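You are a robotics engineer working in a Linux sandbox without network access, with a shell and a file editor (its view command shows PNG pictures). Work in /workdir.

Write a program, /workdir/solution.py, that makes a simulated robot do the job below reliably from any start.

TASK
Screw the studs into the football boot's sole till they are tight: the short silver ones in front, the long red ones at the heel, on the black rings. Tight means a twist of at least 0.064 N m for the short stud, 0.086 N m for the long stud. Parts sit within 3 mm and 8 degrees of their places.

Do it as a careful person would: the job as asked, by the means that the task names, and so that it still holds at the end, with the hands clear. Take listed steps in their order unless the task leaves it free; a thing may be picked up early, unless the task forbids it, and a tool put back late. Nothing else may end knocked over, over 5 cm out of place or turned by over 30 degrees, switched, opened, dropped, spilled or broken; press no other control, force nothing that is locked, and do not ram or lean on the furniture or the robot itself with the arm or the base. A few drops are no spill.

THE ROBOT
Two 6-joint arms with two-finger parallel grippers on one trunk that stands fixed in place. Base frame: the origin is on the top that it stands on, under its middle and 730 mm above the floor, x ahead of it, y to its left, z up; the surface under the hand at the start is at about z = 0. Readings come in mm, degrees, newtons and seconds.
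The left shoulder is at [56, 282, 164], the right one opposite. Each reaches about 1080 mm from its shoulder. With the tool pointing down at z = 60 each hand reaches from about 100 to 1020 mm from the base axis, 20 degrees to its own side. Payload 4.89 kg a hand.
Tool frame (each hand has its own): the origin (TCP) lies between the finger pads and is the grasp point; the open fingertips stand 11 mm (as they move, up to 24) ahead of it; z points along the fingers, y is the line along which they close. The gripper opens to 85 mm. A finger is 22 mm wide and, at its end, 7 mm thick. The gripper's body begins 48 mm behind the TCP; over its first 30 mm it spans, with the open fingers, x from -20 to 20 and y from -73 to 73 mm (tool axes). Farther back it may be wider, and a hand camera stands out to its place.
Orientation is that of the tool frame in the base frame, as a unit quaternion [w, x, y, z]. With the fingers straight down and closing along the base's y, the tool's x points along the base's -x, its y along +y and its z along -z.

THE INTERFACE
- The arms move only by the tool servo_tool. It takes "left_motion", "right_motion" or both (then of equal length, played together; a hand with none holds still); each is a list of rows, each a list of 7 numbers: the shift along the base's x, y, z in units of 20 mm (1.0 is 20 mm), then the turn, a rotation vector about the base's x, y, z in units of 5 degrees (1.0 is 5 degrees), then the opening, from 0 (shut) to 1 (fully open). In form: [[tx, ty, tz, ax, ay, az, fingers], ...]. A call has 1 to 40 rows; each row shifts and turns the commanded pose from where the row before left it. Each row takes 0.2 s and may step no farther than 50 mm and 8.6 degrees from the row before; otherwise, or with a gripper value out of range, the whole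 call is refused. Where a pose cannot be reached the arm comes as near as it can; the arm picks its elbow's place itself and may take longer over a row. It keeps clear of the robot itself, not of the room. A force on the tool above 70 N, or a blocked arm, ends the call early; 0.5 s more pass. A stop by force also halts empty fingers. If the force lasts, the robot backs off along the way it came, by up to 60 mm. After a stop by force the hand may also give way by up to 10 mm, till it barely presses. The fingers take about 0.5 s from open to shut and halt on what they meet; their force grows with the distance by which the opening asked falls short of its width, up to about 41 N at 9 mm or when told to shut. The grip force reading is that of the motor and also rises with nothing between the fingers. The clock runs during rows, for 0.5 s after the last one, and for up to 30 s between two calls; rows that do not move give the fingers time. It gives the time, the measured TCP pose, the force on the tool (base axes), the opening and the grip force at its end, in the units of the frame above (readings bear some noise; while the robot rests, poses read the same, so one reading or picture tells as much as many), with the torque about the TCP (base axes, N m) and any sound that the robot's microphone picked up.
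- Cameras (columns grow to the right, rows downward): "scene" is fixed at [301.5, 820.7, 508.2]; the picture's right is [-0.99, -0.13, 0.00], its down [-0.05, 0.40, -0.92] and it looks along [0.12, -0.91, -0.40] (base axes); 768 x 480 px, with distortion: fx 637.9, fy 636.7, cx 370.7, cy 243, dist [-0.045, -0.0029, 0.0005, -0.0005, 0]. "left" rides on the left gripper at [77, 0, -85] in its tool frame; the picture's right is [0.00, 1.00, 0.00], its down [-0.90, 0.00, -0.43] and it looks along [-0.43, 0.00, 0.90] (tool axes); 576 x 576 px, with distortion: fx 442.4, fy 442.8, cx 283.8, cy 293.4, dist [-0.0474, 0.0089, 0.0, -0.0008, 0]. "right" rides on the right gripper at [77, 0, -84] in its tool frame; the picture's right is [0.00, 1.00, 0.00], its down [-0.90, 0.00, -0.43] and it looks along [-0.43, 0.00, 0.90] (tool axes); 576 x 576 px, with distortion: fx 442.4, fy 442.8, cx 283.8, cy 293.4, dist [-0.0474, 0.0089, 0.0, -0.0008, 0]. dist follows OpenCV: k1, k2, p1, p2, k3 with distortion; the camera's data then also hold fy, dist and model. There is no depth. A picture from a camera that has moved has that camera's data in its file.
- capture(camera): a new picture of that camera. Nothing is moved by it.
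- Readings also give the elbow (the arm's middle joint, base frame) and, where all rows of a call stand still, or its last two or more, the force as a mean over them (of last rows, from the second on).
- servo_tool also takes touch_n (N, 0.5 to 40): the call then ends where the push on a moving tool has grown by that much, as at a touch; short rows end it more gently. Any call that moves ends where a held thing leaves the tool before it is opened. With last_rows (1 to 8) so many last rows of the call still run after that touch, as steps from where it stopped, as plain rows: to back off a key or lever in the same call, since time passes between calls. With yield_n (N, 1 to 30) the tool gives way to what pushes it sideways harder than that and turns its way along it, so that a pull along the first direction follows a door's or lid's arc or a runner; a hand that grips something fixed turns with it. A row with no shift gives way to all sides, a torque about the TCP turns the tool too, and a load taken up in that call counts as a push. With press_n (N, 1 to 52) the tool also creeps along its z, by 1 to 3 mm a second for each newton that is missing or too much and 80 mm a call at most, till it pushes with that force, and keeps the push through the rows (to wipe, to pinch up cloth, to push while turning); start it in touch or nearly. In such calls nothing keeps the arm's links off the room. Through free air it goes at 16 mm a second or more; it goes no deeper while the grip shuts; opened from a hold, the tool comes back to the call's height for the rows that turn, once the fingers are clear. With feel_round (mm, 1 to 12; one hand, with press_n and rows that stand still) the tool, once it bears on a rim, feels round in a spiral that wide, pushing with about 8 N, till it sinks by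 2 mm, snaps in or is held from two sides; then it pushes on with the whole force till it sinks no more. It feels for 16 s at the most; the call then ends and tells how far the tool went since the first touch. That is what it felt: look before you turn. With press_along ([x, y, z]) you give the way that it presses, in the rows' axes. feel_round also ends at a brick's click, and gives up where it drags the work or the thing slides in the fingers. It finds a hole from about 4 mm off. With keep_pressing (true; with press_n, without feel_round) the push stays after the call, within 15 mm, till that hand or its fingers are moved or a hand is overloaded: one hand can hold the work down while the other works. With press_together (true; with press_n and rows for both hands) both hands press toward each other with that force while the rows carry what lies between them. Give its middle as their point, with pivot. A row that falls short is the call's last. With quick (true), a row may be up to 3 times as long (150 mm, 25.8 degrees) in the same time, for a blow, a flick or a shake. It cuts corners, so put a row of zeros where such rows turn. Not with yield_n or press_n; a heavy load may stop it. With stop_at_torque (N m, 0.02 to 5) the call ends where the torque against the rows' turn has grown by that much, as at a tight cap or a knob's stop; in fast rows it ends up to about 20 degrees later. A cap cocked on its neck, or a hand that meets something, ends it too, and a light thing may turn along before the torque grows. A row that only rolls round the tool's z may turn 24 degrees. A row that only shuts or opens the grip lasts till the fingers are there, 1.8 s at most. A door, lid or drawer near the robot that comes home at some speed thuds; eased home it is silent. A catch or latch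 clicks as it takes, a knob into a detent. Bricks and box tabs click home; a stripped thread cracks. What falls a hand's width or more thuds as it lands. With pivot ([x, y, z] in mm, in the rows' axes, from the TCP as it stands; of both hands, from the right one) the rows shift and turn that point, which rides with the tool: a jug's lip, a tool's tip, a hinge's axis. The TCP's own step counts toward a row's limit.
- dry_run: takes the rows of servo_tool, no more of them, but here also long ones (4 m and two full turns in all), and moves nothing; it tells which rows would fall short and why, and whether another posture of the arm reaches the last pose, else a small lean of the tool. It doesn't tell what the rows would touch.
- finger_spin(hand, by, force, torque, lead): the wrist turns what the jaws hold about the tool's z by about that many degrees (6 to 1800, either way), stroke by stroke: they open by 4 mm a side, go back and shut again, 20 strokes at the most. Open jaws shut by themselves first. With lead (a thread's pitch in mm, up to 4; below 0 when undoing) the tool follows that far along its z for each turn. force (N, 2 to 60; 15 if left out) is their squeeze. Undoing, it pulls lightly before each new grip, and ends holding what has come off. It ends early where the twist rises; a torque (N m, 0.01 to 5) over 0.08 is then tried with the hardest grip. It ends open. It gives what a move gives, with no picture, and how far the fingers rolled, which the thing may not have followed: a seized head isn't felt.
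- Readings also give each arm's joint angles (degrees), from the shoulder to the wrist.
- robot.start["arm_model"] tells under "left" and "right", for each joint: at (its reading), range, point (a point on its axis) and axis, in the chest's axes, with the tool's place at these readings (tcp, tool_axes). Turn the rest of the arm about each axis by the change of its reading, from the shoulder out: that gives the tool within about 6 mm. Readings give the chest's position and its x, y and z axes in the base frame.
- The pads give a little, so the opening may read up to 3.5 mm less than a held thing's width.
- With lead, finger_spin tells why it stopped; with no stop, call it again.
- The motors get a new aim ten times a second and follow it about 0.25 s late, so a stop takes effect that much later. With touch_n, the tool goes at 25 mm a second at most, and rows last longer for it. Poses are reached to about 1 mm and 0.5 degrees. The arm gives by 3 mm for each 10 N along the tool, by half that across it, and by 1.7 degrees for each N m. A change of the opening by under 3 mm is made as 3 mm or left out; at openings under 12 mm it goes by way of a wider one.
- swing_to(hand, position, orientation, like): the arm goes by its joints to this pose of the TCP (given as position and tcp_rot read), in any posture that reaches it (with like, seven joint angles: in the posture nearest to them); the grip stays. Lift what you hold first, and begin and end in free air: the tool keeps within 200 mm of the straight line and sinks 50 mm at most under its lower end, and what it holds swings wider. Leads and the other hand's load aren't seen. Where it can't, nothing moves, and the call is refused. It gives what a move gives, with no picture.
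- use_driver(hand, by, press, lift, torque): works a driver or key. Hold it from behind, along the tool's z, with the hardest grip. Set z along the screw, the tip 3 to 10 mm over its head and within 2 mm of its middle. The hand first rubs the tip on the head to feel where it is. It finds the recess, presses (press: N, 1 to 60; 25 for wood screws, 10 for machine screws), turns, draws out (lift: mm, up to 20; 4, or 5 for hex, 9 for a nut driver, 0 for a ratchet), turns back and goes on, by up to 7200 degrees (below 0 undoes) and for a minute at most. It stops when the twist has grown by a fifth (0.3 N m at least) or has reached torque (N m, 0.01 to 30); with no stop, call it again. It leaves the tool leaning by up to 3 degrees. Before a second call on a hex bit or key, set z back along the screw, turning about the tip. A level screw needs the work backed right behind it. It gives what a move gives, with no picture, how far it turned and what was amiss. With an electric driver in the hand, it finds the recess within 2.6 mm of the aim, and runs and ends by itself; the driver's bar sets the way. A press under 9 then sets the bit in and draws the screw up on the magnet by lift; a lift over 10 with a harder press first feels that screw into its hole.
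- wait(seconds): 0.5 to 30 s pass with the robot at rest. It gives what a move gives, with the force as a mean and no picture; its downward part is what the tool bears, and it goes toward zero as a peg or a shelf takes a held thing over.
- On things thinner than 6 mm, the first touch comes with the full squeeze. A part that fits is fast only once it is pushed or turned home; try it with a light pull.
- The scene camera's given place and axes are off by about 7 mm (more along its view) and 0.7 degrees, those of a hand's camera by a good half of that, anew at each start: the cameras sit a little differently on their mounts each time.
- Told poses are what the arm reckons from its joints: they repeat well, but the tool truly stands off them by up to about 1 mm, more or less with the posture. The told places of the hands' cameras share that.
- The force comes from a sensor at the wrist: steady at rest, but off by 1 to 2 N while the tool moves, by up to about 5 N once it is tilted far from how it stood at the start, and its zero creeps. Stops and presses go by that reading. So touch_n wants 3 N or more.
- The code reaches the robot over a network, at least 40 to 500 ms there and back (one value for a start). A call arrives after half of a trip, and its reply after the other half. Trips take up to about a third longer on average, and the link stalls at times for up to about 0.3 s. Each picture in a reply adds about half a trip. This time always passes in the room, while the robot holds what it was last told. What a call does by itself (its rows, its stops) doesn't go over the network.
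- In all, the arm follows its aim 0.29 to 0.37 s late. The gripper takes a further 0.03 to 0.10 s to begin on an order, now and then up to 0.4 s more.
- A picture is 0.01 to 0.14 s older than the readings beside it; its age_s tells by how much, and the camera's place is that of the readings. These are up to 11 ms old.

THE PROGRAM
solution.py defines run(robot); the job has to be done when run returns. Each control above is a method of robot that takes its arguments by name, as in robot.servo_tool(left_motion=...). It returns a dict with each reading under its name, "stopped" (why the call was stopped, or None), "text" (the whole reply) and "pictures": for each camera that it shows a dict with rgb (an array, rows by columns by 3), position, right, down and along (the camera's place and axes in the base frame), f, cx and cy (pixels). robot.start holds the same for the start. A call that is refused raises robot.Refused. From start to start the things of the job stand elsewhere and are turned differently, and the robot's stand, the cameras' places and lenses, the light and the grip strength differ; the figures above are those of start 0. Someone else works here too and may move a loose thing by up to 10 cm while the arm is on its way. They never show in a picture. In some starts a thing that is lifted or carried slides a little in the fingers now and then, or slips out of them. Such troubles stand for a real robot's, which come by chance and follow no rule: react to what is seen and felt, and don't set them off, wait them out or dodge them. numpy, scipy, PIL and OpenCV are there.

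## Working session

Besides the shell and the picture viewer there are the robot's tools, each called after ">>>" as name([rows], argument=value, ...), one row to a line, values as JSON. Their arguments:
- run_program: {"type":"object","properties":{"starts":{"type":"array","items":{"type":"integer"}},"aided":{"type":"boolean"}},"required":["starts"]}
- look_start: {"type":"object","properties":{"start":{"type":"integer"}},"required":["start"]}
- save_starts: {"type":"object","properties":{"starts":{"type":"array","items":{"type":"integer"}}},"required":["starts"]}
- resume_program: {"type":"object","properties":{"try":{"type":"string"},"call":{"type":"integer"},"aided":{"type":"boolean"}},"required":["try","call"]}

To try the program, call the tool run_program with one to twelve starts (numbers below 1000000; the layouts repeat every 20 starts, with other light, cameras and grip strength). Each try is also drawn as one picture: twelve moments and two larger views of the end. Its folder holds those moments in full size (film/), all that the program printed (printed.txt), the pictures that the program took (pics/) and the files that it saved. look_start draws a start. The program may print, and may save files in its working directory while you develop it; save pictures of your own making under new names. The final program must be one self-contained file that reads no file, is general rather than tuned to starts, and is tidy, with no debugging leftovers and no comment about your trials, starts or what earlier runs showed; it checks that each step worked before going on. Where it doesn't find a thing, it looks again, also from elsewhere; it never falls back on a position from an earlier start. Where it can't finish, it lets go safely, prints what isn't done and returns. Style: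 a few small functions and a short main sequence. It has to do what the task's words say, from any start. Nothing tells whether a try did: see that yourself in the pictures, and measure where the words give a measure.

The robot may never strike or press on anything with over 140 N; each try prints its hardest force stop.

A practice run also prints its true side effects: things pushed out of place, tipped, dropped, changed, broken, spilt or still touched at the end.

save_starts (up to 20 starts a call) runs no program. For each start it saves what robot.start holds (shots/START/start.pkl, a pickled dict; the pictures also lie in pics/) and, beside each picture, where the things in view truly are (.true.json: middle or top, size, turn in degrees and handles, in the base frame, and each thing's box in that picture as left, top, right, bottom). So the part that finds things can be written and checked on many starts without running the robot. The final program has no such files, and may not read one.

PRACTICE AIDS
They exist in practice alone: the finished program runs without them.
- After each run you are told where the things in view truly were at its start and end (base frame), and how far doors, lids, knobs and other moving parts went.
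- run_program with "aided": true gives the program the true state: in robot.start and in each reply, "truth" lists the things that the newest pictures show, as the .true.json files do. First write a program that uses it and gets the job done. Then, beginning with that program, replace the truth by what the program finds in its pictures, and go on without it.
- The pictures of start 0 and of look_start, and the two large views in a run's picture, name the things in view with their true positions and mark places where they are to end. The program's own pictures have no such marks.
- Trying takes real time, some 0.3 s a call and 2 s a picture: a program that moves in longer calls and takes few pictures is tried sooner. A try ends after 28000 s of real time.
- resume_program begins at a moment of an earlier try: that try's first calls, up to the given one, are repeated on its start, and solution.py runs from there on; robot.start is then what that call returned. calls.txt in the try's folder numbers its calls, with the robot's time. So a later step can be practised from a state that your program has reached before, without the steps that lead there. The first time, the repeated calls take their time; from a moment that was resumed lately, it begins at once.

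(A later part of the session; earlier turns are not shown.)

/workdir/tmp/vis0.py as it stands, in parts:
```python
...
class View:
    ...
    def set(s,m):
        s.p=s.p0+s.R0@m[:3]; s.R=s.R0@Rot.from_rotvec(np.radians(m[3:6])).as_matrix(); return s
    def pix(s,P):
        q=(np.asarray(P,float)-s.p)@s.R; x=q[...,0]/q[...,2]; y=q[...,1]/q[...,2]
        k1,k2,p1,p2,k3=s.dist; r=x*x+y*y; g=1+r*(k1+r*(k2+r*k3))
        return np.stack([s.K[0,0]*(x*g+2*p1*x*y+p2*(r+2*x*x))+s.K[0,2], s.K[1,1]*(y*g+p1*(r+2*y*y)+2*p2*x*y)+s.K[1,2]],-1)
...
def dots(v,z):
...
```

View /workdir/tmp/a.png

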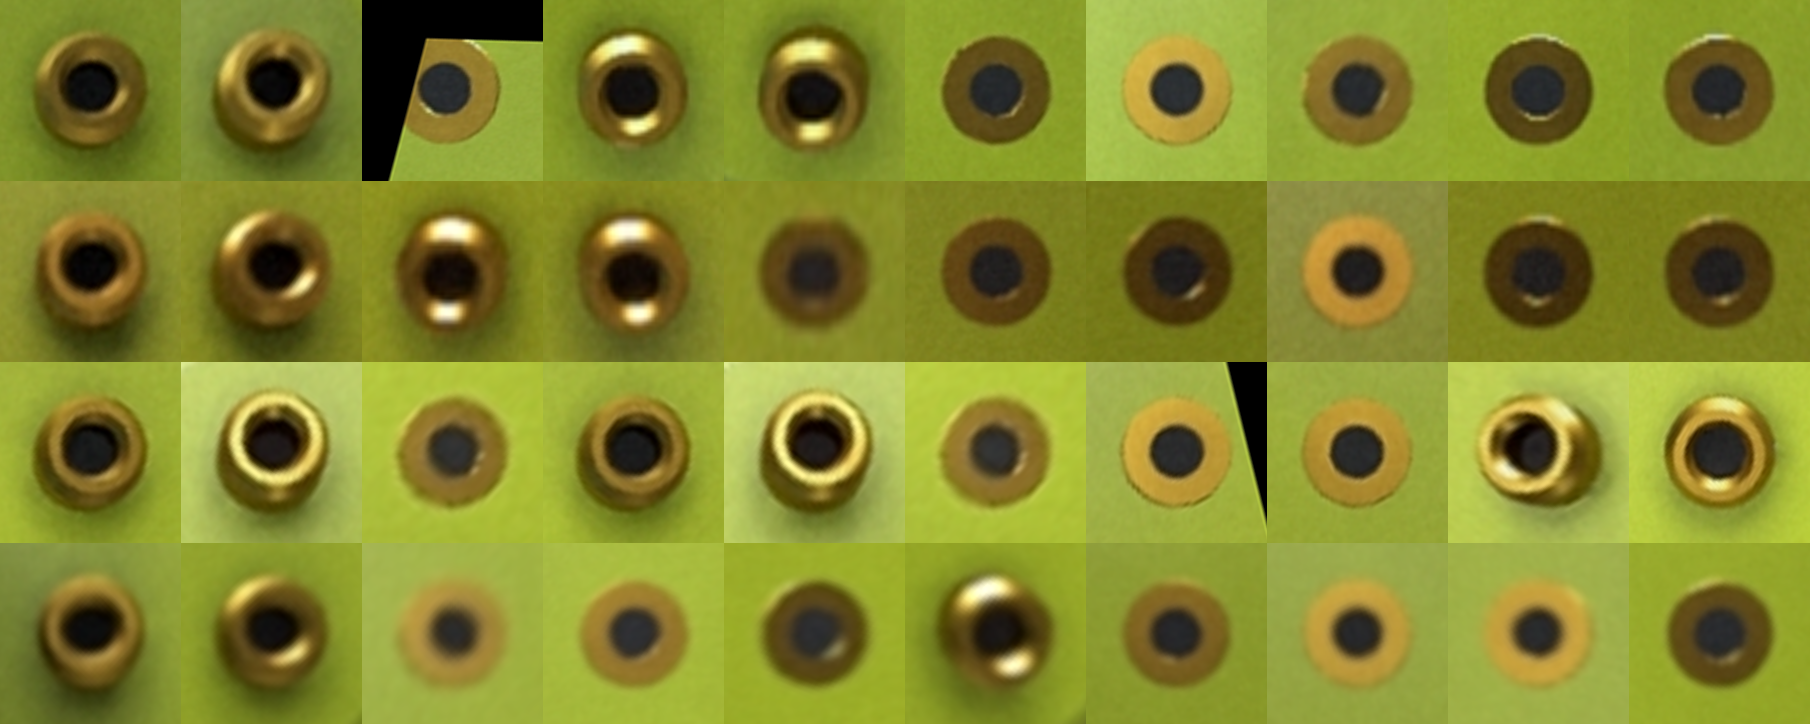

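```bash
cd /workdir; cat >> tmp/vis0.py <<'EOF'
from scipy.ndimage import map_coordinates
def rim(v,c,r,chan,sign,span=1.2,n=48):
    a=np.arange(n)*2*np.pi/n; U=np.c_[np.cos(a),np.sin(a),0*a]
    c=np.array(c,float)
    for it in range(3):
        rs=r+np.arange(-span,span+.01,0.05)
        uv=v.pix(c+U[:,None]*rs[None,:,None])
        if uv.min()<2 or uv.max()>573: return None
        p=map_coordinates(chan,[uv[...,1],uv[...,0]],order=3,prefilter=False)
        g=sign*np.gradient(p,axis=1); k=g.argmax(1); s=g.max(1)
        w=np.clip(g-0.5*s[:,None],0,None); e=(w*rs).sum(1)/(w.sum(1)+1e-9)
        A=np.c_[U[:,:2],np.ones(n)]; W=np.ones(n)
        for _ in range(5):
            x=np.linalg.lstsq(A*W[:,None],e*W,rcond=None)[0]; res=e-A@x; W=1/np.sqrt(1+(res/0.15)**2)
        c[:2]+=x[:2]
    return c,x[2],np.median(abs(res))
EOF
cat > tmp/b1.py <<'EOF'
exec(open('tmp/vis0.py').read())
import json
np.set_printoptions(precision=2,suppress=True,linewidth=200)
TR={0:(310,177,-142),2:(380,192,92),6:(320,173,-15),9:(278,221,-64)}
for s in (0,2,6,9):
    V=pickle.load(open(f'runs/004_start{s}/views.pkl','rb'))
    x,y,a=TR[s]; Rz=Rot.from_euler('z',a,degrees=True); 
    G=np.array([[-94,23,3],[-94,-23,3],[23,29,0],[23,-29,0],[77,25,0],[77,-31,0]],float)
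    P=Rz.apply(G)+[x,y,113]; m=np.zeros(6)
    vs=[View(v[2]) for v in V[:14]]
    for rnd in range(2):
        obs=[]
        for i,v in enumerate(vs):
            v.set(m); f=v.rgb.astype(float); ch=f[...,0]-f[...,2]
            if rnd==0:
                for c,e in dots(v,113):
                    d=np.linalg.norm(P[:,:2]-c[:2],axis=1); k=d.argmin()
                    if d[k]<16: obs.append((i,k,v.pix(c)))
            else:
                seen=[c for c,e in dots(v,P[2,2])]
                for k in range(6):
                    if not any(np.linalg.norm(c[:2]-P[k,:2])<3 for c in seen): continue
                    o=rim(v,P[k],2.5,ch,1)
                    if o and o[2]<0.2: obs.append((i,k,v.pix(o[0])))
        def res(x):
            for v in vs: v.set(x[:6])
            Q=x[6:].reshape(6,3)
            return np.concatenate([vs[i].pix(Q[k])-uv for i,k,uv in obs]+[x[:6]/[40,40,40,4,4,4]])
        r=least_squares(res,np.r_[m,P.ravel()],loss='soft_l1',f_scale=0.5); m=r.x[:6]; P=r.x[6:].reshape(6,3)
        print(s,len(obs),'rms',np.sqrt(np.mean(r.fun**2)),'mount',m)
    print(Rz.inv().apply(P-[x,y,0]).T)
    e=r.fun[:-6].reshape(-1,2)
    print([ (i,np.round(e[[j for j,o in enumerate(obs) if o[0]==i]].mean(0),2).tolist()) for i in sorted({o[0] for o in obs})])
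    from scipy.spatial.distance import pdist
    print(pdist(P[:,:2]))
    for V_ in V[:3]:
        pic,l=V_[2],V_[3]; q=l['right_tcp_rot']; R=Rot.from_quat([*q[1:],q[0]])
        print('  cam in tool',R.inv().apply(pic['position']-l['right_position']), (R.inv()*Rot.from_matrix(View(pic).R0)).as_euler('xyz',degrees=True))
EOF
python3 tmp/b1.py
```

```text
0 73 rms 0.39541854089517364 mount [-0.53  0.72 -1.31  0.36  0.19  0.25]
0 72 rms 0.32419856917690076 mount [-0.54  0.84 -0.93  0.4   0.2   0.21]
[[-93.6  -93.48  22.08  22.26  75.97  76.14]
 [ 21.57 -23.35  28.42 -29.48  23.56 -32.32]
 [115.37 115.37 112.68 112.61 112.61 112.56]]
[(0, [-0.05, 0.3]), (1, [0.12, -0.07]), (2, [0.29, 0.34]), (3, [-0.24, 0.61]), (4, [-0.0, 0.27]), (5, [-0.43, -0.27]), (6, [0.25, 0.12]), (7, [0.25, -0.07]), (8, [-0.05, -0.38]), (9, [-0.25, -0.49]), (10, [0.39, 0.08]), (11, [-0.15, -0.2]), (12, [0.6, 0.03]), (13, [-0.68, -0.37])]
[ 44.92 115.88 126.61 169.58 178.08 126.63 115.9  175.82 169.85  57.9   54.11  81.31  75.48  53.95  55.88]
  cam in tool [ 76.74  -0.82 -84.83] [-25.27   0.11  89.98]
  cam in tool [ 77.3    0.15 -84.2 ] [-25.58  -0.04  90.05]
  cam in tool [ 76.9    0.62 -84.3 ] [-25.47  -0.13  90.05]
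2 74 rms 0.2923208056180517 mount [-4.89 -0.07  0.71  0.38 -0.04 -0.09]
2 74 rms 0.32315691985558864 mount [-4.99 -0.22  1.02  0.37 -0.   -0.09]
[[-94.01 -94.46  21.97  21.45  75.75  75.31]
 [ 24.03 -20.87  29.48 -28.3   24.06 -31.75]
 [114.68 114.45 112.26 112.24 112.39 112.29]]
[(0, [-0.17, -0.14]), (1, [-0.35, 0.28]), (2, [0.03, 0.03]), (3, [-0.41, -0.06]), (4, [0.4, -0.07]), (5, [-0.42, -0.25]), (6, [-0.23, -0.56]), (7, [0.58, 0.22]), (8, [0.24, 0.4]), (9, [0.13, -0.15]), (10, [0.71, 0.41]), (11, [0.17, -0.1]), (12, [-0.0, 0.16]), (13, [-0.07, 0.15])]
[ 44.9  116.1  126.76 169.76 178.27 126.85 116.15 176.04 170.12  57.79  54.05  81.21  75.43  53.97  55.81]
  cam in tool [ 76.26  -0.72 -84.42] [-25.26  -0.07  89.98]
  cam in tool [ 77.67   0.01 -84.44] [-25.46   0.06  90.04]
  cam in tool [ 77.     0.73 -84.4 ] [-25.54   0.09  90.13]
6 77 rms 0.27320780763215846 mount [-0.1   0.59 -0.98 -0.04 -0.02 -0.27]
6 76 rms 0.3044022621309492 mount [-0.13  0.71 -0.96 -0.01 -0.01 -0.28]
[[-94.91 -94.67  21.11  21.29  75.16  75.35]
 [ 21.18 -23.78  28.19 -29.81  23.35 -32.67]
 [114.98 114.93 112.14 112.24 112.11 112.17]]
[(0, [-0.38, -0.09]), (1, [-0.16, -0.17]), (2, [-0.19, 0.22]), (3, [-0.17, -0.3]), (4, [0.06, -0.14]), (5, [0.04, -0.16]), (6, [-0.39, 0.07]), (7, [0.33, 0.07]), (8, [0.18, 0.4]), (9, [0.26, 0.06]), (10, [0.07, 0.05]), (11, [0.1, 0.01]), (12, [-0.01, 0.23]), (13, [-0.08, -0.13])]
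[ 44.96 116.24 126.9  170.09 178.57 126.91 116.12 176.26 170.25  58.    54.27  81.51  75.69  54.13  56.02]
  cam in tool [ 75.98  -0.86 -84.1 ] [-25.47  -0.01  89.79]
  cam in tool [ 77.5   -0.07 -84.2 ] [-25.47  -0.02  89.98]
  cam in tool [ 77.48   0.92 -84.51] [-25.46   0.08  90.04]
9 72 rms 0.27349773503221814 mount [ 1.26  1.08 -3.93  0.22  0.29 -0.2 ]
9 72 rms 0.28696058859128903 mount [ 1.23  1.04 -3.82  0.22  0.3  -0.19]
[[-93.61 -93.81  22.1   21.73  76.02  75.65]
 [ 24.06 -20.72  30.06 -27.83  24.72 -31.15]
 [114.66 114.33 111.93 111.96 111.88 111.91]]
[(0, [0.24, -0.05]), (1, [0.22, -0.13]), (2, [-0.04, 0.19]), (3, [0.1, 0.36]), (4, [-0.32, -0.84]), (5, [0.07, 0.04]), (6, [-0.14, -0.38]), (7, [-0.32, -0.11]), (8, [-0.07, 0.03]), (9, [0.02, 0.12]), (10, [-0.04, 0.27]), (11, [0.3, -0.08]), (12, [-0.01, 0.42]), (13, [0.11, 0.13])]
[ 44.79 115.86 126.47 169.62 178.03 126.55 115.76 175.8  169.78  57.89  54.18  81.33  75.55  54.02  55.87]
  cam in tool [ 77.32   0.17 -84.39] [-25.43   0.01  89.98]
  cam in tool [ 76.4    0.46 -84.4 ] [-25.58   0.02  89.99]
  cam in tool [ 76.6   -0.38 -84.3 ] [-25.58  -0.06  89.98]
```

```bash
cd /workdir; cat > tmp/b2.py <<'EOF'
exec(open('tmp/vis0.py').read())
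np.set_printoptions(precision=2,suppress=True,linewidth=200)
for s in (0,2):
    V=pickle.load(open(f'runs/004_start{s}/views.pkl','rb'))
    for V_ in V:
        pic,l=V_[2],V_[3]; q=l['right_tcp_rot']; R=Rot.from_quat([*q[1:],q[0]])
        c=R.inv().apply(pic['position']-l['right_position'])
        print(l['right_position'],l['right_joint angles'][-1],'cam in tool',c,'base dev',R.apply(c-[77,0,-84.4]), (R.inv()*Rot.from_matrix(View(pic).R0)).as_euler('xyz',degrees=True))
for s in range(20):
    l=pickle.load(open(f'shots/{s}/start.pkl','rb'))
    o=[]
    for k in ('left','right'):
        pic=l['pictures'][k];q=l[k+'_tcp_rot']; R=Rot.from_quat([*q[1:],q[0]])
        o+=[R.inv().apply(pic['position']-l[k+'_position']),(R.inv()*Rot.from_matrix(View(pic).R0)).as_euler('xyz',degrees=True),pic['f'],pic['cx'],l[k+'_joint angles'][0]]
    print(s,*o)
EOF
python3 tmp/b2.py
```

```text
[310.5, 177.2, 282.6] 145.3 cam in tool [ 76.74  -0.82 -84.83] base dev [-0.82 -0.26  0.43] [-25.27   0.11  89.98]
[310.5, 177.1, 283.3] 55.2 cam in tool [ 77.3    0.15 -84.2 ] base dev [-0.3   0.15 -0.2 ] [-25.58  -0.04  90.05]
[310.6, 177.2, 283.0] -34.9 cam in tool [ 76.9    0.62 -84.3 ] base dev [-0.62  0.1  -0.1 ] [-25.47  -0.13  90.05]
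[310.7, 177.0, 282.5] -123.8 cam in tool [ 76.21  -0.15 -84.5 ] base dev [-0.79  0.16  0.1 ] [-25.31   0.    89.98]
[310.9, 177.4, 222.5] -79.8 cam in tool [ 76.48   0.48 -84.52] base dev [-0.71  0.03  0.13] [-25.38  -0.08  90.03]
[310.8, 177.3, 222.6] 10.0 cam in tool [ 77.23   0.55 -84.62] base dev [-0.55  0.23  0.22] [-25.54  -0.09  89.97]
[310.9, 176.9, 223.0] 100.1 cam in tool [ 77.47  -0.37 -84.33] base dev [-0.59  0.07 -0.07] [-25.57   0.03  89.94]
[370.4, 177.3, 313.5] 43.9 cam in tool [ 77.65  -0.18 -84.19] base dev [-0.68 -0.18  0.03] [-25.64   0.06  90.  ]
[250.8, 177.2, 313.8] 65.6 cam in tool [ 77.2    0.1  -84.57] base dev [-0.24  0.1   0.09] [-25.68  -0.06  89.91]
[310.7, 236.9, 313.2] 62.7 cam in tool [ 77.11   0.27 -84.82] base dev [-0.11  0.4   0.3 ] [-25.65   0.04  90.1 ]
[385.9, 235.0, 162.7] 113.1 cam in tool [ 77.27  -0.7  -84.61] base dev [-0.74 -0.12  0.21] [-25.56   0.13  90.03]
[386.1, 235.0, 162.5] -37.2 cam in tool [ 76.64   0.94 -84.62] base dev [-0.94  0.36  0.23] [-25.43  -0.17  90.07]
[275.9, 149.4, 162.7] 116.6 cam in tool [ 77.48  -0.5  -84.65] base dev [-0.68  0.17  0.24] [-25.59   0.14  90.03]
[276.1, 149.8, 162.8] -33.6 cam in tool [ 76.36   0.92 -84.52] base dev [-0.92  0.64  0.12] [-25.38  -0.17  90.12]
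[347.0, -101.0, 279.8] 29.7 cam in tool [ 77.56   0.29 -84.51] base dev [-0.56  0.29  0.11] [-25.57  -0.12  90.04]
[346.9, -100.7, 129.7] 29.8 cam in tool [ 77.63   0.06 -84.46] base dev [-0.63  0.05  0.05] [-25.68   0.01  90.02]
[347.1, -100.8, 129.5] 119.8 cam in tool [ 77.06  -0.58 -84.52] base dev [-0.58  0.06  0.12] [-25.52   0.14  90.01]
[347.1, -100.7, 129.3] -60.2 cam in tool [ 76.6    0.56 -84.4 ] base dev [-0.56  0.4   0.  ] [-25.51  -0.05  89.96]
[379.6, 191.5, 283.5] 141.4 cam in tool [ 76.26  -0.72 -84.42] base dev [-0.72 -0.74  0.02] [-25.26  -0.07  89.98]
[379.5, 191.2, 283.3] 51.2 cam in tool [ 77.67   0.01 -84.44] base dev [-0.67  0.02  0.05] [-25.46   0.06  90.04]
[379.6, 191.3, 283.3] -38.7 cam in tool [ 77.     0.73 -84.4 ] base dev [-0.73  0.    0.  ] [-25.54   0.09  90.13]
[379.8, 191.4, 283.3] -127.8 cam in tool [ 76.15   0.59 -84.65] base dev [-0.86 -0.57  0.25] [-25.47  -0.16  90.15]
[380.2, 191.4, 222.8] -83.9 cam in tool [ 76.31   0.53 -84.66] base dev [-0.86  0.11  0.26] [-25.56  -0.04  89.96]
[380.2, 191.4, 222.9] 6.1 cam in tool [ 77.49   0.29 -84.48] base dev [-0.55 -0.14  0.08] [-25.46   0.1   89.88]
[380.2, 191.6, 223.2] 96.3 cam in tool [ 77.22  -0.73 -84.3 ] base dev [-0.67 -0.35 -0.1 ] [-25.49   0.03  90.01]
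[440.2, 191.2, 313.8] 40.8 cam in tool [ 77.22   0.07 -83.91] base dev [-0.37  0.07 -0.39] [-25.37  -0.09  90.1 ]
[319.9, 191.2, 313.7] 60.0 cam in tool [ 77.45  -0.28 -84.77] base dev [-0.55 -0.28  0.19] [-25.4    0.09  90.08]
[378.7, 250.0, 312.4] 59.1 cam in tool [ 76.8   -0.14 -84.11] base dev [ 0.2  -0.23 -0.23] [-25.36  -0.01  89.95]
[382.9, 96.3, 163.6] 105.2 cam in tool [ 77.07  -0.67 -84.07] base dev [-0.61 -0.28 -0.33] [-25.34  -0.04  90.15]
[383.3, 96.8, 163.4] -44.7 cam in tool [ 76.9   0.9 -84.2] base dev [-0.9  0.1 -0.2] [-25.5    0.05  90.06]
[377.9, 237.3, 162.8] 113.6 cam in tool [ 76.92  -0.82 -84.65] base dev [-0.67 -0.48  0.25] [-25.42  -0.04  89.93]
[377.9, 237.0, 162.9] -36.6 cam in tool [ 77.18   0.6  -84.31] base dev [-0.6  -0.18 -0.09] [-25.55   0.03  90.01]
[343.2, -151.5, 279.7] 23.1 cam in tool [ 77.37   0.38 -84.55] base dev [-0.37  0.38  0.15] [-25.46  -0.07  89.99]
[343.5, -151.1, 130.6] 23.4 cam in tool [ 77.47  -0.3  -84.25] base dev [-0.47 -0.3  -0.15] [-25.53   0.05  89.99]
[343.4, -151.2, 130.2] 113.6 cam in tool [ 76.7   -0.66 -84.3 ] base dev [-0.66 -0.3  -0.1 ] [-25.46   0.04  90.  ]
[343.2, -150.9, 130.5] -66.7 cam in tool [ 77.16   0.44 -84.32] base dev [-0.44 -0.16 -0.08] [-25.49   0.05  90.08]
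0 [ 77.3   -0.55 -83.8 ] [-25.61  -0.02  89.98] 442.4 283.8 1.8 [ 77.5  -0.1 -84.2] [-25.65  -0.01  90.05] 442.4 283.8 9.6
1 [ 76.1   0.2 -84. ] [-25.44  -0.11  90.07] 442.4 283.8 12.6 [ 77.    -0.65 -83.9 ] [-25.46  -0.14  89.99] 442.4 283.8 -1.8
2 [ 76.8  -0.9 -83.9] [-25.46   0.05  90.07] 442.4 283.8 10.9 [ 77.4  -0.2 -84.5] [-25.43   0.08  90.05] 442.4 283.8 7.0
3 [ 77.2  -0.3 -84.1] [-25.55   0.03  90.07] 442.4 283.8 11.9 [ 77.2    0.47 -84.1 ] [-25.55   0.02  90.09] 442.4 283.8 10.9
4 [ 77.23   0.77 -84.15] [-25.51  -0.09  89.96] 442.4 283.8 11.0 [ 76.33   0.62 -84.15] [-25.59  -0.05  89.97] 442.4 283.8 5.1
5 [ 77.73  -0.1  -83.76] [-25.47  -0.01  90.  ] 442.4 283.8 27.3 [ 77.4   0.6 -84.5] [-25.52   0.05  90.02] 442.4 283.8 -3.1
6 [ 76.7  -0.5 -83.8] [-25.43  -0.03  89.9 ] 442.4 283.8 6.4 [ 77.7  -0.2 -84.6] [-25.46  -0.01  89.93] 442.4 283.8 -6.1
7 [ 77.26  -0.43 -83.91] [-25.48  -0.14  90.09] 442.4 283.8 -3.8 [ 77.6    0.04 -84.5 ] [-25.5   -0.14  90.05] 442.4 283.8 13.4
8 [ 76.5    0.52 -84.4 ] [-25.44  -0.02  90.07] 442.4 283.8 13.3 [ 76.4  -0.4 -84.5] [-25.51   0.01  90.01] 442.4 283.8 -7.8
9 [ 77.4    0.15 -84.  ] [-25.58   0.06  89.97] 442.4 283.8 15.8 [ 76.6   0.5 -84.5] [-25.56   0.04  90.08] 442.4 283.8 0.0
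10 [ 77.2  -0.8 -84.3] [-25.43   0.09  89.94] 442.4 283.8 12.3 [ 77.7    0.36 -84.4 ] [-25.4    0.15  90.02] 442.4 283.8 -3.0
11 [ 77.67  -0.34 -84.04] [-25.46  -0.05  90.13] 442.4 283.8 7.5 [ 77.27   0.7  -84.15] [-25.51  -0.02  90.06] 442.4 283.8 14.4
12 [ 77.6   0.5 -84. ] [-25.48  -0.07  90.01] 442.4 283.8 4.6 [ 76.4   0.7 -84.6] [-25.49  -0.03  90.01] 442.4 283.8 4.5
13 [ 77.2   0.4 -83.9] [-25.52  -0.1   90.03] 442.4 283.8 0.2 [ 76.6   0.7 -84.2] [-25.54  -0.1   90.05] 442.4 283.8 8.2
14 [ 76.9  -0.3 -84. ] [-25.52  -0.11  89.99] 442.4 283.8 13.7 [ 77.3  -0.1 -84.4] [-25.47  -0.12  90.05] 442.4 283.8 -4.8
15 [ 77.8   -0.12 -84.2 ] [-25.54   0.01  89.96] 442.4 283.8 20.8 [ 73.1   1.  -76.7] [-25.54  -0.03  89.91] 442.4 283.8 -23.7
16 [ 77.2  -0.6 -84.2] [-25.42   0.01  89.96] 442.4 283.8 20.8 [ 77.03   0.13 -84.45] [-25.4    0.09  89.89] 442.4 283.8 -6.7
17 [ 77.23  -1.4  -83.75] [-25.45   0.05  89.94] 442.4 283.8 8.3 [ 78.    -0.04 -84.3 ] [-25.43   0.07  89.96] 442.4 283.8 12.2
18 [ 77.6  -0.2 -84. ] [-25.47   0.05  90.04] 442.4 283.8 12.6 [ 77.1   0.7 -84.6] [-25.43   0.05  90.02] 442.4 283.8 0.4
19 [ 77.7   0.3 -83.8] [-25.5   -0.    90.11] 442.4 283.8 3.2 [ 76.83   0.9  -84.45] [-25.46  -0.01  90.1 ] 442.4 283.8 4.5
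```

```bash
cd /workdir; cat > tmp/base.py <<'EOF'
import numpy as np, pickle
from scipy.spatial.transform import Rotation as Rot
np.set_printoptions(precision=2,suppress=True,linewidth=200)
DOWN=Rot.from_quat([0,1,0,0])
def rot(q): return Rot.from_quat([q[1],q[2],q[3],q[0]])
def RZ(a): return Rot.from_euler('z',a,degrees=True)
def RY(a): return Rot.from_euler('y',a,degrees=True)
def RX(a): return Rot.from_euler('x',a,degrees=True)
class Arm:
    def __init__(s,robot,side,g=None):
        s.r=robot; s.side=side; s.last=robot.start if 'time' in robot.start else robot.wait(seconds=0.5)
        s.g=min(1,s.last[side+'_opening']/85) if g is None else g
    @property
    def p(s): return np.array(s.last[s.side+'_position'])
    @property
    def R(s): return rot(s.last[s.side+'_tcp_rot'])
    def show(s,tag=''):
        l=s.last; k=s.side
        e=(s.R*DOWN.inv()).as_euler('ZYX',degrees=True)
        print(tag,k[0],'t',l['time'],l[k+'_position'],np.round(e,1),'F',l[k+'_wrist_force'],'T',l[k+'_torque'],'op',l[k+'_opening'],l[k+'_finger_force'],'j6',l[k+'_joint angles'][-1])
        extra=[x for x in l['text'].split('\n') if not x.startswith(('left_','right_','chest','time','right joints','left joints'))]
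        if extra: print('    ',extra)
    def rows(s,rows,tag='',**kw):
        s.last=s.r.servo_tool(**{s.side+'_motion':[[float(x) for x in r] for r in rows]},**kw); s.show(tag); return s.last
    def move(s,p=None,R=None,g=None,step=40,turn=8,hold=0,tag='',**kw):
        s.g=s.g if g is None else g
        d=np.zeros(3) if p is None else np.array(p)-s.p; w=np.zeros(3) if R is None else (R*s.R.inv()).as_rotvec(degrees=True)
        n=int(max(1,np.ceil(np.linalg.norm(d)/step),np.ceil(np.linalg.norm(w)/turn)))
        return s.rows([[*(d/n/20),*(w/n/5),s.g]]*n+[[0]*6+[s.g]]*hold,tag,**kw)
    def by(s,d,**kw): return s.move(s.p+d,**kw)
    def call(s,name,**kw):
        s.last=getattr(s.r,name)(**kw); s.show(name); return s.last
    def look(s,target,dist,yaw,pitch):
        R=RZ(yaw)*RY(-pitch)*DOWN
        along=R.apply([-0.4327,0,0.9015]); cam=np.array(target)-dist*along
        s.move(cam-R.apply([77,0,-85]),R)
        return s.r.capture(camera=s.side)
    def cap(s): return s.r.capture(camera=s.side)['pictures'][s.side]
EOF
cat tmp/base.py > solution.py; cat >> solution.py <<'EOF'
def run(robot):
    L=Arm(robot,'left'); R=Arm(robot,'right')
    L.move([560,250,650],DOWN)
    R.move([369,-80,150],DOWN,g=0.35)
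    for i in range(2):
        c=R.cap(); print(R.R.inv().apply(c['position']-R.p)); R.call('wait',seconds=0.5)
    for d in ([0.3,0,0],[0.3,0,0],[-0.3,0,0],[-0.3,0,0],[0,0.3,0],[0,-0.3,0],[0,0,-0.3],[0,0,0.3]):
        R.by(d,tag=str(d))
        c=R.cap(); print(R.R.inv().apply(c['position']-R.p))
    R.move([369.6,-80,60],DOWN); R.move([369.6,-80,42],DOWN,step=5); R.move([369.6,-80,42],DOWN)
    R.move(g=0,hold=2); R.cap()
    R.by([0,0,20],step=5); R.by([0,0,140])
    S=RZ(-142).apply([22.26,-29.48,0])+[310.6,176.85,0]
    print(S)
    R.move(S+[0,0,190],DOWN); R.move(S+[0,0,150],DOWN); R.move(S+[0,0,150],DOWN); R.cap()
    R.call('wait',seconds=1)
    for i in range(12):
        R.rows([[0,0,-0.05,0,0,0,0]]+[[0]*7]*2)
        if abs(R.last['right_wrist_force'][2])>6: break
    R.cap()
EOF
```

```text
(no output)
```

>>> run_program(starts=[0])

```text
start 0: the program ran to its end; ended at 47 s after 47 calls; force stops 0; side effects: stud3 is still touched; picture: runs/005_start0/film.png
truly, at the start (base frame, mm): boot cradle middle [310.0, 177.0, 58.0], turned -142.0 degrees; spacer ring middle [321.0, -166.0, 26.0], turned -90.0 degrees; spacer ring middle [369.0, -166.0, 26.0], turned -90.0 degrees; short stud middle [321.0, -36.0, 20.0], turned -90.0 degrees; short stud middle [369.0, -36.0, 20.0], turned -90.0 degrees; short stud middle [321.0, -80.0, 20.0], turned -90.0 degrees; short stud middle [369.0, -80.0, 20.0], turned -90.0 degrees; long stud middle [321.0, -124.0, 22.0], turned -90.0 degrees; long stud middle [369.0, -124.0, 22.0], turned -90.0 degrees; boot stud leaflet middle [668.0, 29.0, 133.0], turned -99.0 degrees; pink t-shirt middle [699.0, 463.0, 46.0], its own corners (two of the hem, then the upper outer ends) [[797.0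, 421.0, 2.0], [765.0, 439.0, 2.0], [796.0, 503.0, 31.0], [794.0, 489.0, 4.0]], the middle of its top edge [640.0, 485.0, 79.0], 12% lying open; stud block middle [345.0, -100.0, 14.0], turned -90.0 degrees
truly, at the end (base frame, mm): boot cradle middle [310.0, 177.0, 58.0], turned -142.0 degrees; spacer ring middle [321.0, -166.0, 26.0], turned -90.0 degrees; spacer ring middle [369.0, -166.0, 26.0], turned -90.0 degrees; short stud middle [321.0, -36.0, 20.0], turned -90.0 degrees; short stud middle [369.0, -36.0, 20.0], turned -90.0 degrees; short stud middle [321.0, -80.0, 20.0], turned -90.0 degrees; short stud middle [292.0, 138.0, 159.0], turned -90.0 degrees; long stud middle [321.0, -124.0, 22.0], turned -90.0 degrees; long stud middle [369.0, -124.0, 22.0], turned -90.0 degrees; stud block middle [345.0, -100.0, 14.0], turned -90.0 degrees; boot stud leaflet middle [668.0, 29.0, 133.0], turned -99.0 degrees
07, 0.0] op 16.0 41.0 j6 30.7
 r t 23.5 [368.6, -80.9, 62.0] [-0.1  0.   0. ] F [-0.2, -0.2, -0.4] T [0.03, -0.02, -0.02] op 16.0 41.1 j6 30.7
 r t 25.0 [368.9, -80.6, 201.6] [-0.1  0.   0. ] F [-0.4, -0.5, -0.6] T [0.08, -0.04, -0.01] op 16.0 40.8 j6 30.8
[274.91 186.38   0.  ]
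 r t 27.1 [292.0, 138.3, 192.4] [0.  0.  0.1] F [-0.2, -0.6, 0.3] T [0.09, -0.03, 0.0] op 16.0 40.7 j6 54.7
     ['right hand out of reach, approached as far as the arm can: row 7 (row 7: the arm would meet the other arm; short by 16.0 mm and 0.0 degrees)']
 r t 28.1 [292.3, 137.8, 192.4] [-0.1  0.   0. ] F [-0.1, -0.6, 0.3] T [0.08, -0.03, -0.01] op 16.0 41.3 j6 54.6
     ['right hand out of reach, approached as far as the arm can: row 1 (row 1: the arm would meet the other arm; short by 33.0 mm and 0.0 degrees)']
 r t 29.0 [292.3, 137.8, 192.4] [0. 0. 0.] F [-0.1, -0.7, 0.2] T [0.1, -0.02, 0.0] op 16.0 40.7 j6 54.6
     ['right hand out of reach, approached as far as the arm can: row 1 (row 1: the arm would meet the other arm; short by 33.0 mm and 0.0 degrees)']
wait r t 30.7 [292.3, 137.8, 192.4] [0. 0. 0.] F [-0.3, -0.6, 0.3] T [0.09, -0.06, 0.0] op 16.0 40.1 j6 54.6
 r t 32.1 [292.4, 138.0, 191.4] [-0.1  0.   0. ] F [-0.2, -0.5, 0.0] T [0.07, -0.03, -0.01] op 16.0 40.9 j6 54.6
 r t 33.4 [292.4, 138.1, 190.6] [-0.1  0.   0. ] F [-0.3, -0.6, 0.3] T [0.09, -0.07, -0.01] op 16.0 40.9 j6 54.6
 r t 34.7 [292.4, 138.0, 189.3] [-0.1  0.   0. ] F [-0.1, -0.7, 0.4] T [0.09, -0.03, 0.0] op 16.0 40.8 j6 54.6
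 r t 36.0 [292.3, 138.1, 188.4] [-0.1  0.   0. ] F [0.0, -0.5, 0.2] T [0.06, -0.02, 0.0] op 16.0 41.0 j6 54.6
 r t 37.4 [292.4, 138.1, 187.3] [-0.1  0.   0. ] F [0.0, -0.6, 0.3] T [0.08, 0.0, 0.0] op 16.0 40.7 j6 54.6
 r t 38.7 [292.4, 137.9, 186.1] [-0.1  0.   0. ] F [-0.1, -0.5, 0.3] T [0.07, -0.02, 0.0] op 16.0 40.7 j6 54.6
 r t 40.0 [292.2, 138.2, 185.2] [-0.1  0.   0. ] F [-0.3, -0.5, 0.2] T [0.07, -0.05, 0.01] op 16.0 40.9 j6 54.6
 r t 41.4 [292.2, 138.2, 185.3] [-0.1  0.   0. ] F [-0.5, -0.4, 0.2] T [0.06, -0.06, 0.01] op 16.0 40.9 j6 54.6
 r t 42.7 [292.2, 138.0, 184.0] [-0.1  0.   0. ] F [-0.1, -0.4, 0.3] T [0.06, -0.02, 0.01] op 16.0 40.9 j6 54.6
 r t 44.0 [292.4, 137.9, 183.1] [-0.1  0.   0. ] F [-0.5, -0.3, 0.3] T [0.04, -0.07, 0.01] op 16.0 40.7 j6 54.6
 r t 45.4 [292.2, 138.0, 181.9] [-0.1  0.   0. ] F [-0.4, -0.5, 0.4] T [0.07, -0.05, 0.01] op 16.0 40.7 j6 54.6
 r t 46.7 [292.4, 138.0, 181.1] [-0.1  0.   0. ] F [-0.7, -0.2, 0.1] T [0.03, -0.1, 0.0] op 16.0 40.8 j6 54.6
```

```bash
cd /workdir; d=$(ls -d runs/* | tail -1); echo $d; cat $d/printed.txt | head -30; tail -3 $d/calls.txt
```

```text
runs/005_start0
 l t 2.8 [561.0, 251.3, 628.2] [-0.1 -0.1  0. ] F [-0.2, 0.5, 0.2] T [-0.08, -0.02, -0.02] op 85.3 0.1 j6 3.8
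     ['left hand out of reach, approached as far as the arm can: row 9 (row 9: joint 3 at its end (1 is at the shoulder); short by 22.0 mm and 0.0 degrees)']
 r t 5.1 [368.8, -79.9, 149.7] [-0.1 -0.1 -0.1] F [-0.5, -0.4, 0.4] T [0.07, -0.07, 0.0] op 29.9 0.1 j6 30.9
[ 77.53  -0.32 -84.45]
wait r t 6.3 [368.9, -80.0, 149.5] [-0.1  0.   0. ] F [-0.4, -0.5, 0.4] T [0.08, -0.07, 0.0] op 29.9 0.0 j6 30.8
[ 77.8   -0.26 -84.3 ]
wait r t 7.6 [368.9, -80.0, 149.5] [0. 0. 0.] F [-0.4, -0.7, 0.4] T [0.09, -0.06, 0.0] op 29.9 0.1 j6 30.8
[0.3, 0, 0] r t 8.5 [368.8, -80.0, 149.5] [0. 0. 0.] F [-0.3, -0.5, 0.4] T [0.06, -0.05, -0.01] op 29.9 0.1 j6 30.8
[ 77.7  -0.1 -84.3]
[0.3, 0, 0] r t 9.6 [369.8, -79.8, 149.4] [0. 0. 0.] F [-0.5, -0.2, 0.7] T [0.03, -0.08, 0.0] op 29.9 0.1 j6 30.8
[ 77.7   0.1 -84.2]
[-0.3, 0, 0] r t 10.7 [369.8, -79.7, 149.4] [0. 0. 0.] F [-0.3, -0.3, 0.6] T [0.05, -0.05, 0.0] op 29.9 0.1 j6 30.8
[ 77.7   0.  -84.2]
[-0.3, 0, 0] r t 11.8 [368.8, -80.1, 149.4] [0. 0. 0.] F [-0.3, -0.4, 0.3] T [0.07, -0.04, 0.0] op 29.9 0.0 j6 30.8
[ 77.7   0.1 -84.6]
[0, 0.3, 0] r t 12.9 [368.8, -80.2, 149.4] [0. 0. 0.] F [-0.3, -0.3, 0.3] T [0.06, -0.04, 0.0] op 29.9 0.0 j6 30.8
[ 77.6   0.2 -84.6]
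[0, -0.3, 0] r t 13.9 [368.8, -80.2, 149.4] [0. 0. 0.] F [-0.4, -0.2, 0.2] T [0.04, -0.05, -0.01] op 29.9 0.1 j6 30.8
[ 77.6   0.2 -84.6]
[0, 0, -0.3] r t 15.0 [368.8, -80.2, 149.4] [0. 0. 0.] F [-0.3, -0.3, 0.3] T [0.05, -0.05, -0.01] op 29.9 0.1 j6 30.8
[ 77.6   0.2 -84.6]
[0, 0, 0.3] r t 16.3 [368.8, -80.2, 149.4] [0. 0. 0.] F [-0.2, -0.3, 0.3] T [0.06, -0.03, 0.0] op 29.9 0.1 j6 30.8
[ 77.6   0.2 -84.6]
 r t 17.8 [369.9, -79.5, 59.9] [0. 0. 0.] F [-0.2, -0.1, 0.3] T [0.02, -0.04, 0.0] op 29.9 0.0 j6 30.8
 r t 19.3 [370.0, -79.7, 42.5] [0. 0. 0.] F [-0.5, -0.2, 0.7] T [0.02, -0.08, 0.01] op 29.9 0.1 j6 30.8
 r t 20.3 [369.2, -80.7, 41.6] [-0.1  0.   0. ] F [-0.8, -0.2, 0.6] T [0.02, -0.11, 0.01] op 29.9 0.1 j6 30.7
 r t 21.8 [369.2, -80.6, 41.7] [-0.1  0.   0. ] F [-0.5, -0.2, 0.8] T [0.0, -0.07, 0.0] op 16.0 41.0 j6 30.7
 r t 23.5 [368.6, -80.9, 62.0] [-0.1  0.   0. ] F [-0.2, -0.2, -0.4] T [0.03, -0.02, -0.02] op 16.0 41.1 j6 30.7
 r t 25.0 [368.9, -80.6, 201.6] [-0.1  0.   0. ] F [-0.4, -0.5, -0.6] T [0.08, -0.04, -0.01] op 16.0 40.8 j6 30.8
[274.91 186.38   0.  ]
45 45.4 s servo_tool
46 46.7 s servo_tool
47 46.8 s capture
```

```bash
cd /workdir; cat >> tmp/base.py <<'EOF'
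def park(L,j1=55,r=200,z=620):
    B=np.array([60,420,0.])
    j0=L.last['left_joint angles'][0]; q=RZ(j0).apply(L.p-B)
    way=[(j0,np.array([q[0],q[1],q[2]])+(np.array([r,q[1],z])-q)*t) for t in np.linspace(0,1,13)]
    way+=[(j,np.array([r,q[1],z])) for j in np.linspace(j0,j1,11)[1:]]
    P=np.array([B+RZ(-j).apply(p) for j,p in way]); J=np.array([j for j,p in way])
    L.rows([[*(d/20),0,0,-dj/5,L.g] for d,dj in zip(np.diff(P,axis=0),np.diff(J))],'park')
    print(L.last['left_joint angles'])
EOF
cat tmp/base.py > solution.py; cat >> solution.py <<'EOF'
def run(robot):
    L=Arm(robot,'left'); R=Arm(robot,'right')
    park(L)
    robot.capture(camera='scene'); L.cap()
    R.move([330,0,250],RZ(30)*DOWN,g=0.2)
    def dry(p,yaws):
        rows=[[*((np.array([p[0],p[1],200])-R.p)/20),0,0,0,0.2],[0,0,(p[2]-200)/20,0,0,0,.2]]
        y=30
        for a in yaws: rows.append([0,0,0,0,0,(a-y)/5,0.2]); y=a
        return robot.dry_run(right_motion=[[float(x) for x in r] for r in rows])
    print(dry([217,295,136],[0,-60,-90,0,90,150,200]))
    for x in (100,150,200,250,350,450,520):
        for y in (100,225,300,350,420):
            print(x,y,dry([x,y,136],[0,-60,-90,0,90,150,200])['text'][:330].replace('\n',' | '))
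    for p in ([221,-216,42],[150,-260,42],[120,-216,42],[130,-50,42],[221,-316,42]):
        print(p,dry(p,[0,-60,-90,0,90,150,200])['text'][:330].replace('\n',' | '))
    for d in [0.6,-0.6]*5+[2,-2]*4+[0.2]*6:
        a=R.p; R.last=robot.servo_tool(right_motion=[[d/20,0,0,0,0,0,0.2]]); print(d,R.p-a,R.p)
    for d in [0.6,-0.6]*4:
        a=R.p; R.last=robot.servo_tool(right_motion=[[d/80,0,0,0,0,0,0.2]]*4+[[0]*6+[0.2]]*3); print('slow',d,R.p-a,R.p)
EOF
```

```text
(no output)
```

>>> run_program(starts=[0], aided=true)

```text
start 0: the program ran to its end; ended at 51 s after 77 calls; force stops 0; side effects: none; picture: runs/006_start0/film.png
truly, at the start (base frame, mm): boot cradle middle [310.0, 177.0, 58.0], turned -142.0 degrees; spacer ring middle [321.0, -166.0, 26.0], turned -90.0 degrees; spacer ring middle [369.0, -166.0, 26.0], turned -90.0 degrees; short stud middle [321.0, -36.0, 20.0], turned -90.0 degrees; short stud middle [369.0, -36.0, 20.0], turned -90.0 degrees; short stud middle [321.0, -80.0, 20.0], turned -90.0 degrees; short stud middle [369.0, -80.0, 20.0], turned -90.0 degrees; long stud middle [321.0, -124.0, 22.0], turned -90.0 degrees; long stud middle [369.0, -124.0, 22.0], turned -90.0 degrees; boot stud leaflet middle [668.0, 29.0, 133.0], turned -99.0 degrees; pink t-shirt middle [699.0, 463.0, 46.0], its own corners (two of the hem, then the upper outer ends) [[797.0, 421.0, 2.0], [765.0, 439.0, 2.0], [796.0, 503.0, 31.0], [794.0, 489.0, 4.0]], the middle of its top edge [640.0, 485.0, 79.0], 12% lying open; stud block middle [345.0, -100.0, 14.0], turned -90.0 degrees
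truly, at the end (base frame, mm): boot cradle middle [310.0, 177.0, 58.0], turned -142.0 degrees; spacer ring middle [321.0, -166.0, 26.0], turned -90.0 degrees; spacer ring middle [369.0, -166.0, 26.0], turned -90.0 degrees; short stud middle [321.0, -36.0, 20.0], turned -90.0 degrees; short stud middle [369.0, -36.0, 20.0], turned -90.0 degrees; short stud middle [321.0, -80.0, 20.0], turned -90.0 degrees; short stud middle [369.0, -80.0, 20.0], turned -90.0 degrees; long stud middle [321.0, -124.0, 22.0], turned -90.0 degrees; long stud middle [369.0, -124.0, 22.0], turned -90.0 degrees; stud block middle [345.0, -100.0, 14.0], turned -90.0 degrees; boot stud leaflet middle [668.0, 29.0, 133.0], turned -99.0 degrees
r); short by 82.0 mm and 0.0 degrees; no clear posture reaches the last pose from here; it does with the tool turned by [27.0, -13.0, 0.0] degrees about the base axes)
[221, -216, 42] right hand would fall short: row 9 (row 9: joint 6 at its end (1 is at the shoulder); short by 2.0 mm and 3.0 degrees; another posture of the arm reaches the last pose)
[150, -260, 42] right hand would fall short: row 2, 3, 4, 5, 6, 7, 8, 9 (row 2: the arm would meet the robot's body; short by 111.0 mm and 0.0 degrees; no clear posture reaches the last pose from here; it does with the tool turned by [-6.0, -14.0, 0.0] degrees about the base axes)
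[120, -216, 42] right hand would fall short: row 2, 3, 4, 5, 6, 7, 8, 9 (row 2: the arm would meet the robot's body; short by 77.0 mm and 0.0 degrees; no clear posture reaches the last pose from here; it does with the tool turned by [5.0, -14.0, 0.0] degrees about the base axes)
[130, -50, 42] every row is in reach
[221, -316, 42] right hand would fall short: row 2, 3, 4, 5, 6, 7, 8, 9 (row 2: the arm would meet the robot's body; short by 69.0 mm and 0.0 degrees; no clear posture reaches the last pose from here; it does with the tool turned by [-14.0, 6.0, 0.0] degrees about the base axes)
0.6 [1.3 0.1 0.3] [330.8  -0.5 250. ]
-0.6 [-0.8  0.  -0.2] [330.   -0.5 249.8]
0.6 [ 0.8 -0.2  0.2] [330.8  -0.7 250. ]
-0.6 [-1.2  0.1 -0.1] [329.6  -0.6 249.9]
0.6 [ 1.2 -0.1  0. ] [330.8  -0.7 249.9]
-0.6 [-0.8 -0.1  0.1] [330.   -0.8 250. ]
0.6 [ 0.8  0.3 -0.3] [330.8  -0.5 249.7]
-0.6 [-1.   0.  -0.1] [329.8  -0.5 249.6]
0.6 [ 1.  -0.2  0. ] [330.8  -0.7 249.6]
-0.6 [-1.  0.  0.] [329.8  -0.7 249.6]
2 [ 1.7  0.  -0.1] [331.5  -0.7 249.5]
-2 [-1.5  0.1  0. ] [330.   -0.6 249.5]
2 [ 1.8  0.1 -0.1] [331.8  -0.5 249.4]
-2 [-1.8 -0.2  1.1] [330.   -0.7 250.5]
2 [ 1.8  0.  -0.1] [331.8  -0.7 250.4]
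-2 [-2.  -0.1 -0.1] [329.8  -0.8 250.3]
2 [1.9 0.4 0. ] [331.7  -0.4 250.3]
-2 [-1.9 -0.4 -0.1] [329.8  -0.8 250.2]
0.2 [0. 0. 0.] [329.8  -0.8 250.2]
0.2 [ 0.9  0.2 -0.1] [330.7  -0.6 250.1]
0.2 [0.1 0.  0. ] [330.8  -0.6 250.1]
0.2 [0. 0. 0.] [330.8  -0.6 250.1]
0.2 [0. 0. 0.] [330.8  -0.6 250.1]
0.2 [0. 0. 0.] [330.8  -0.6 250.1]
slow 0.6 [1.  0.1 0. ] [331.8  -0.5 250.1]
slow -0.6 [0. 0. 0.] [331.8  -0.5 250.1]
slow 0.6 [0. 0. 0.] [331.8  -0.5 250.1]
slow -0.6 [0. 0. 0.] [331.8  -0.5 250.1]
slow 0.6 [0. 0. 0.] [331.8  -0.5 250.1]
slow -0.6 [0. 0. 0.] [331.8  -0.5 250.1]
slow 0.6 [0. 0. 0.] [331.8  -0.5 250.1]
slow -0.6 [0. 0. 0.] [331.8  -0.5 250.1]
```

```bash
cd /workdir; d=$(ls -d runs/* | tail -1); echo $d; cat $d/printed.txt | head -48 | cut -c1-700
```

```text
runs/006_start0
park l t 5.1 [64.2, 180.1, 619.3] [-53.2   0.1   0.2] F [0.2, 0.3, 0.3] T [-0.02, 0.06, 0.0] op 85.3 0.0 j6 2.0
[55.2, -20.9, 0.0, 60.9, 39.8, 90.2, 2.0]
 r t 7.9 [329.5, -0.6, 249.7] [29.9  0.1 -0.3] F [0.0, -0.3, 0.2] T [0.05, -0.02, 0.0] op 16.7 0.0 j6 11.9
{'stopped': None, 'text': 'every row is in reach', 'every row is in reach': '', 'truth': [{'name': 'boot cradle', 'centre': [310.0, 177.0, 58.0], 'size': [280.0, 120.0, 116.0], 'yaw': -142.0, 'tilt': 0, 'foot_top_z': [0.0, 116.0]}, {'name': 'spacer ring', 'centre': [321.0, -166.0, 26.0], 'size': [22.0, 22.0, 4.0], 'yaw': -90.0, 'tilt': 0, 'foot_top_z': [24.0, 28.0]}, {'name': 'spacer ring', 'centre': [369.0, -166.0, 26.0], 'size': [22.0, 22.0, 4.0], 'yaw': -90.0, 'tilt': 0, 'foot_top_z': [24.0, 28.0]}, {'name': 'short stud', 'centre': [321.0, -36.0, 20.0], 'size': [16.0, 18.0, 20.0], 'yaw': -90.0, 'tilt': 0, 'foot_top_z': [10.0, 30.0]}, {'name': 'short stud', 'centre': [369.0, -36.0, 20.0], 
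100 100 every row is in reach
100 225 every row is in reach
100 300 right hand would fall short: row 2, 3, 4, 5, 6, 7, 8, 9 (row 2: the arm would meet the other arm; short by 41.0 mm and 0.0 degrees; no clear posture reaches the last pose from here; it does with the tool turned by [14.0, 5.0, 0.0] degrees about the base axes)
100 350 right hand would fall short: row 1, 2, 3, 4, 5, 6, 7, 8, 9 (row 1: the arm would meet the other arm; short by 28.0 mm and 0.0 degrees; no clear posture reaches the last pose from here)
100 420 right hand would fall short: row 1, 2, 3, 4, 5, 6, 7, 8, 9 (row 1: the arm would meet the other arm; short by 72.0 mm and 0.0 degrees; no clear posture reaches the last pose from here)
150 100 every row is in reach
150 225 every row is in reach
150 300 right hand would fall short: row 4, 5, 6 (row 4: the arm would meet the other arm; short by 0.0 mm and 38.0 degrees; another posture of the arm reaches the last pose)
150 350 right hand would fall short: row 2, 3, 4, 5, 6, 7, 8, 9 (row 2: the arm would meet the other arm; short by 39.0 mm and 0.0 degrees; no clear posture reaches the last pose from here; it does with the tool turned by [14.0, 5.0, 0.0] degrees about the base axes)
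150 420 right hand would fall short: row 1, 2, 3, 4, 5, 6, 7, 8, 9 (row 1: the arm would meet the other arm; short by 4.0 mm and 0.0 degrees; no clear posture reaches the last pose from here)
200 100 every row is in reach
200 225 every row is in reach
200 300 every row is in reach
200 350 every row is in reach
200 420 right hand would fall short: row 3, 4, 5, 6, 7 (row 3: the arm would meet the other arm; short by 0.0 mm and 22.0 degrees; another posture of the arm reaches the last pose)
250 100 every row is in reach
250 225 every row is in reach
250 300 every row is in reach
250 350 every row is in reach
250 420 every row is in reach
350 100 every row is in reach
350 225 every row is in reach
350 300 every row is in reach
350 350 every row is in reach
350 420 right hand would fall short: row 1 (row 1: joint 3 at its end (1 is at the shoulder); short by 10.0 mm and 0.0 degrees; another posture of the arm reaches the last pose)
450 100 every row is in reach
450 225 every row is in reach
450 300 every row is in reach
450 350 every row is in reach
450 420 right hand would fall short: row 1, 2, 3, 4, 5, 6, 7, 8, 9 (row 1: joint 3 at its end (1 is at the shoulder); short by 50.0 mm and 0.0 degrees; no clear posture reaches the last pose from here; it does with the tool turned by [28.0, 10.0, 0.0] degrees about the base axes)
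520 100 every row is in reach
520 225 every row is in reach
520 300 every row is in reach
520 350 right hand would fall short: row 1, 2 (row 1: joint 3 at its end (1 is at the shoulder); short by 19.0 mm and 0.0 degrees; another posture of the arm reaches the last pose)
520 420 right hand would fall short: row 1, 2, 3, 4, 5, 6, 7, 8, 9 (row 1: joint 3 at its end (1 is at the shoulder); short by 82.0 mm and 0.0 degrees; no clear posture reaches the last pose from here; it does with the tool turned by [27.0, -13.0, 0.0] degrees about the base axes)
[221, -216, 42] right hand would fall short: row 9 (row 9: joint 6 at its end (1 is at the shoulder); short by 2.0 mm and 3.0 degrees; another posture of the arm reaches the last pose)
[150, -260, 42] right hand would fall short: row 2, 3, 4, 5, 6, 7, 8, 9 (row 2: the arm would meet the robot's body; short by 111.0 mm and 0.0 degrees; no clear posture reaches the last pose from here; it does with the tool turned by [-6.0, -14.0, 0.0] degrees about the base axes)
[120, -216, 42] right hand would fall short: row 2, 3, 4, 5, 6, 7, 8, 9 (row 2: the arm would meet the robot's body; short by 77.0 mm and 0.0 degrees; no clear posture reaches the last pose from here; it does with the tool turned by [5.0, -14.0, 0.0] degrees about the base axes)
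[130, -50, 42] every row is in reach
[221, -316, 42] right hand would fall short: row 2, 3, 4, 5, 6, 7, 8, 9 (row 2: the arm would meet the robot's body; short by 69.0 mm and 0.0 degrees; no clear posture reaches the last pose from here; it does with the tool turned by [-14.0, 6.0, 0.0] degrees about the base axes)
0.6 [1.3 0.1 0.3] [330.8  -0.5 250. ]
-0.6 [-0.8  0.  -0.2] [330.   -0.5 249.8]
0.6 [ 0.8 -0.2  0.2] [330.8  -0.7 250. ]
-0.6 [-1.2  0.1 -0.1] [329.6  -0.6 249.9]
```

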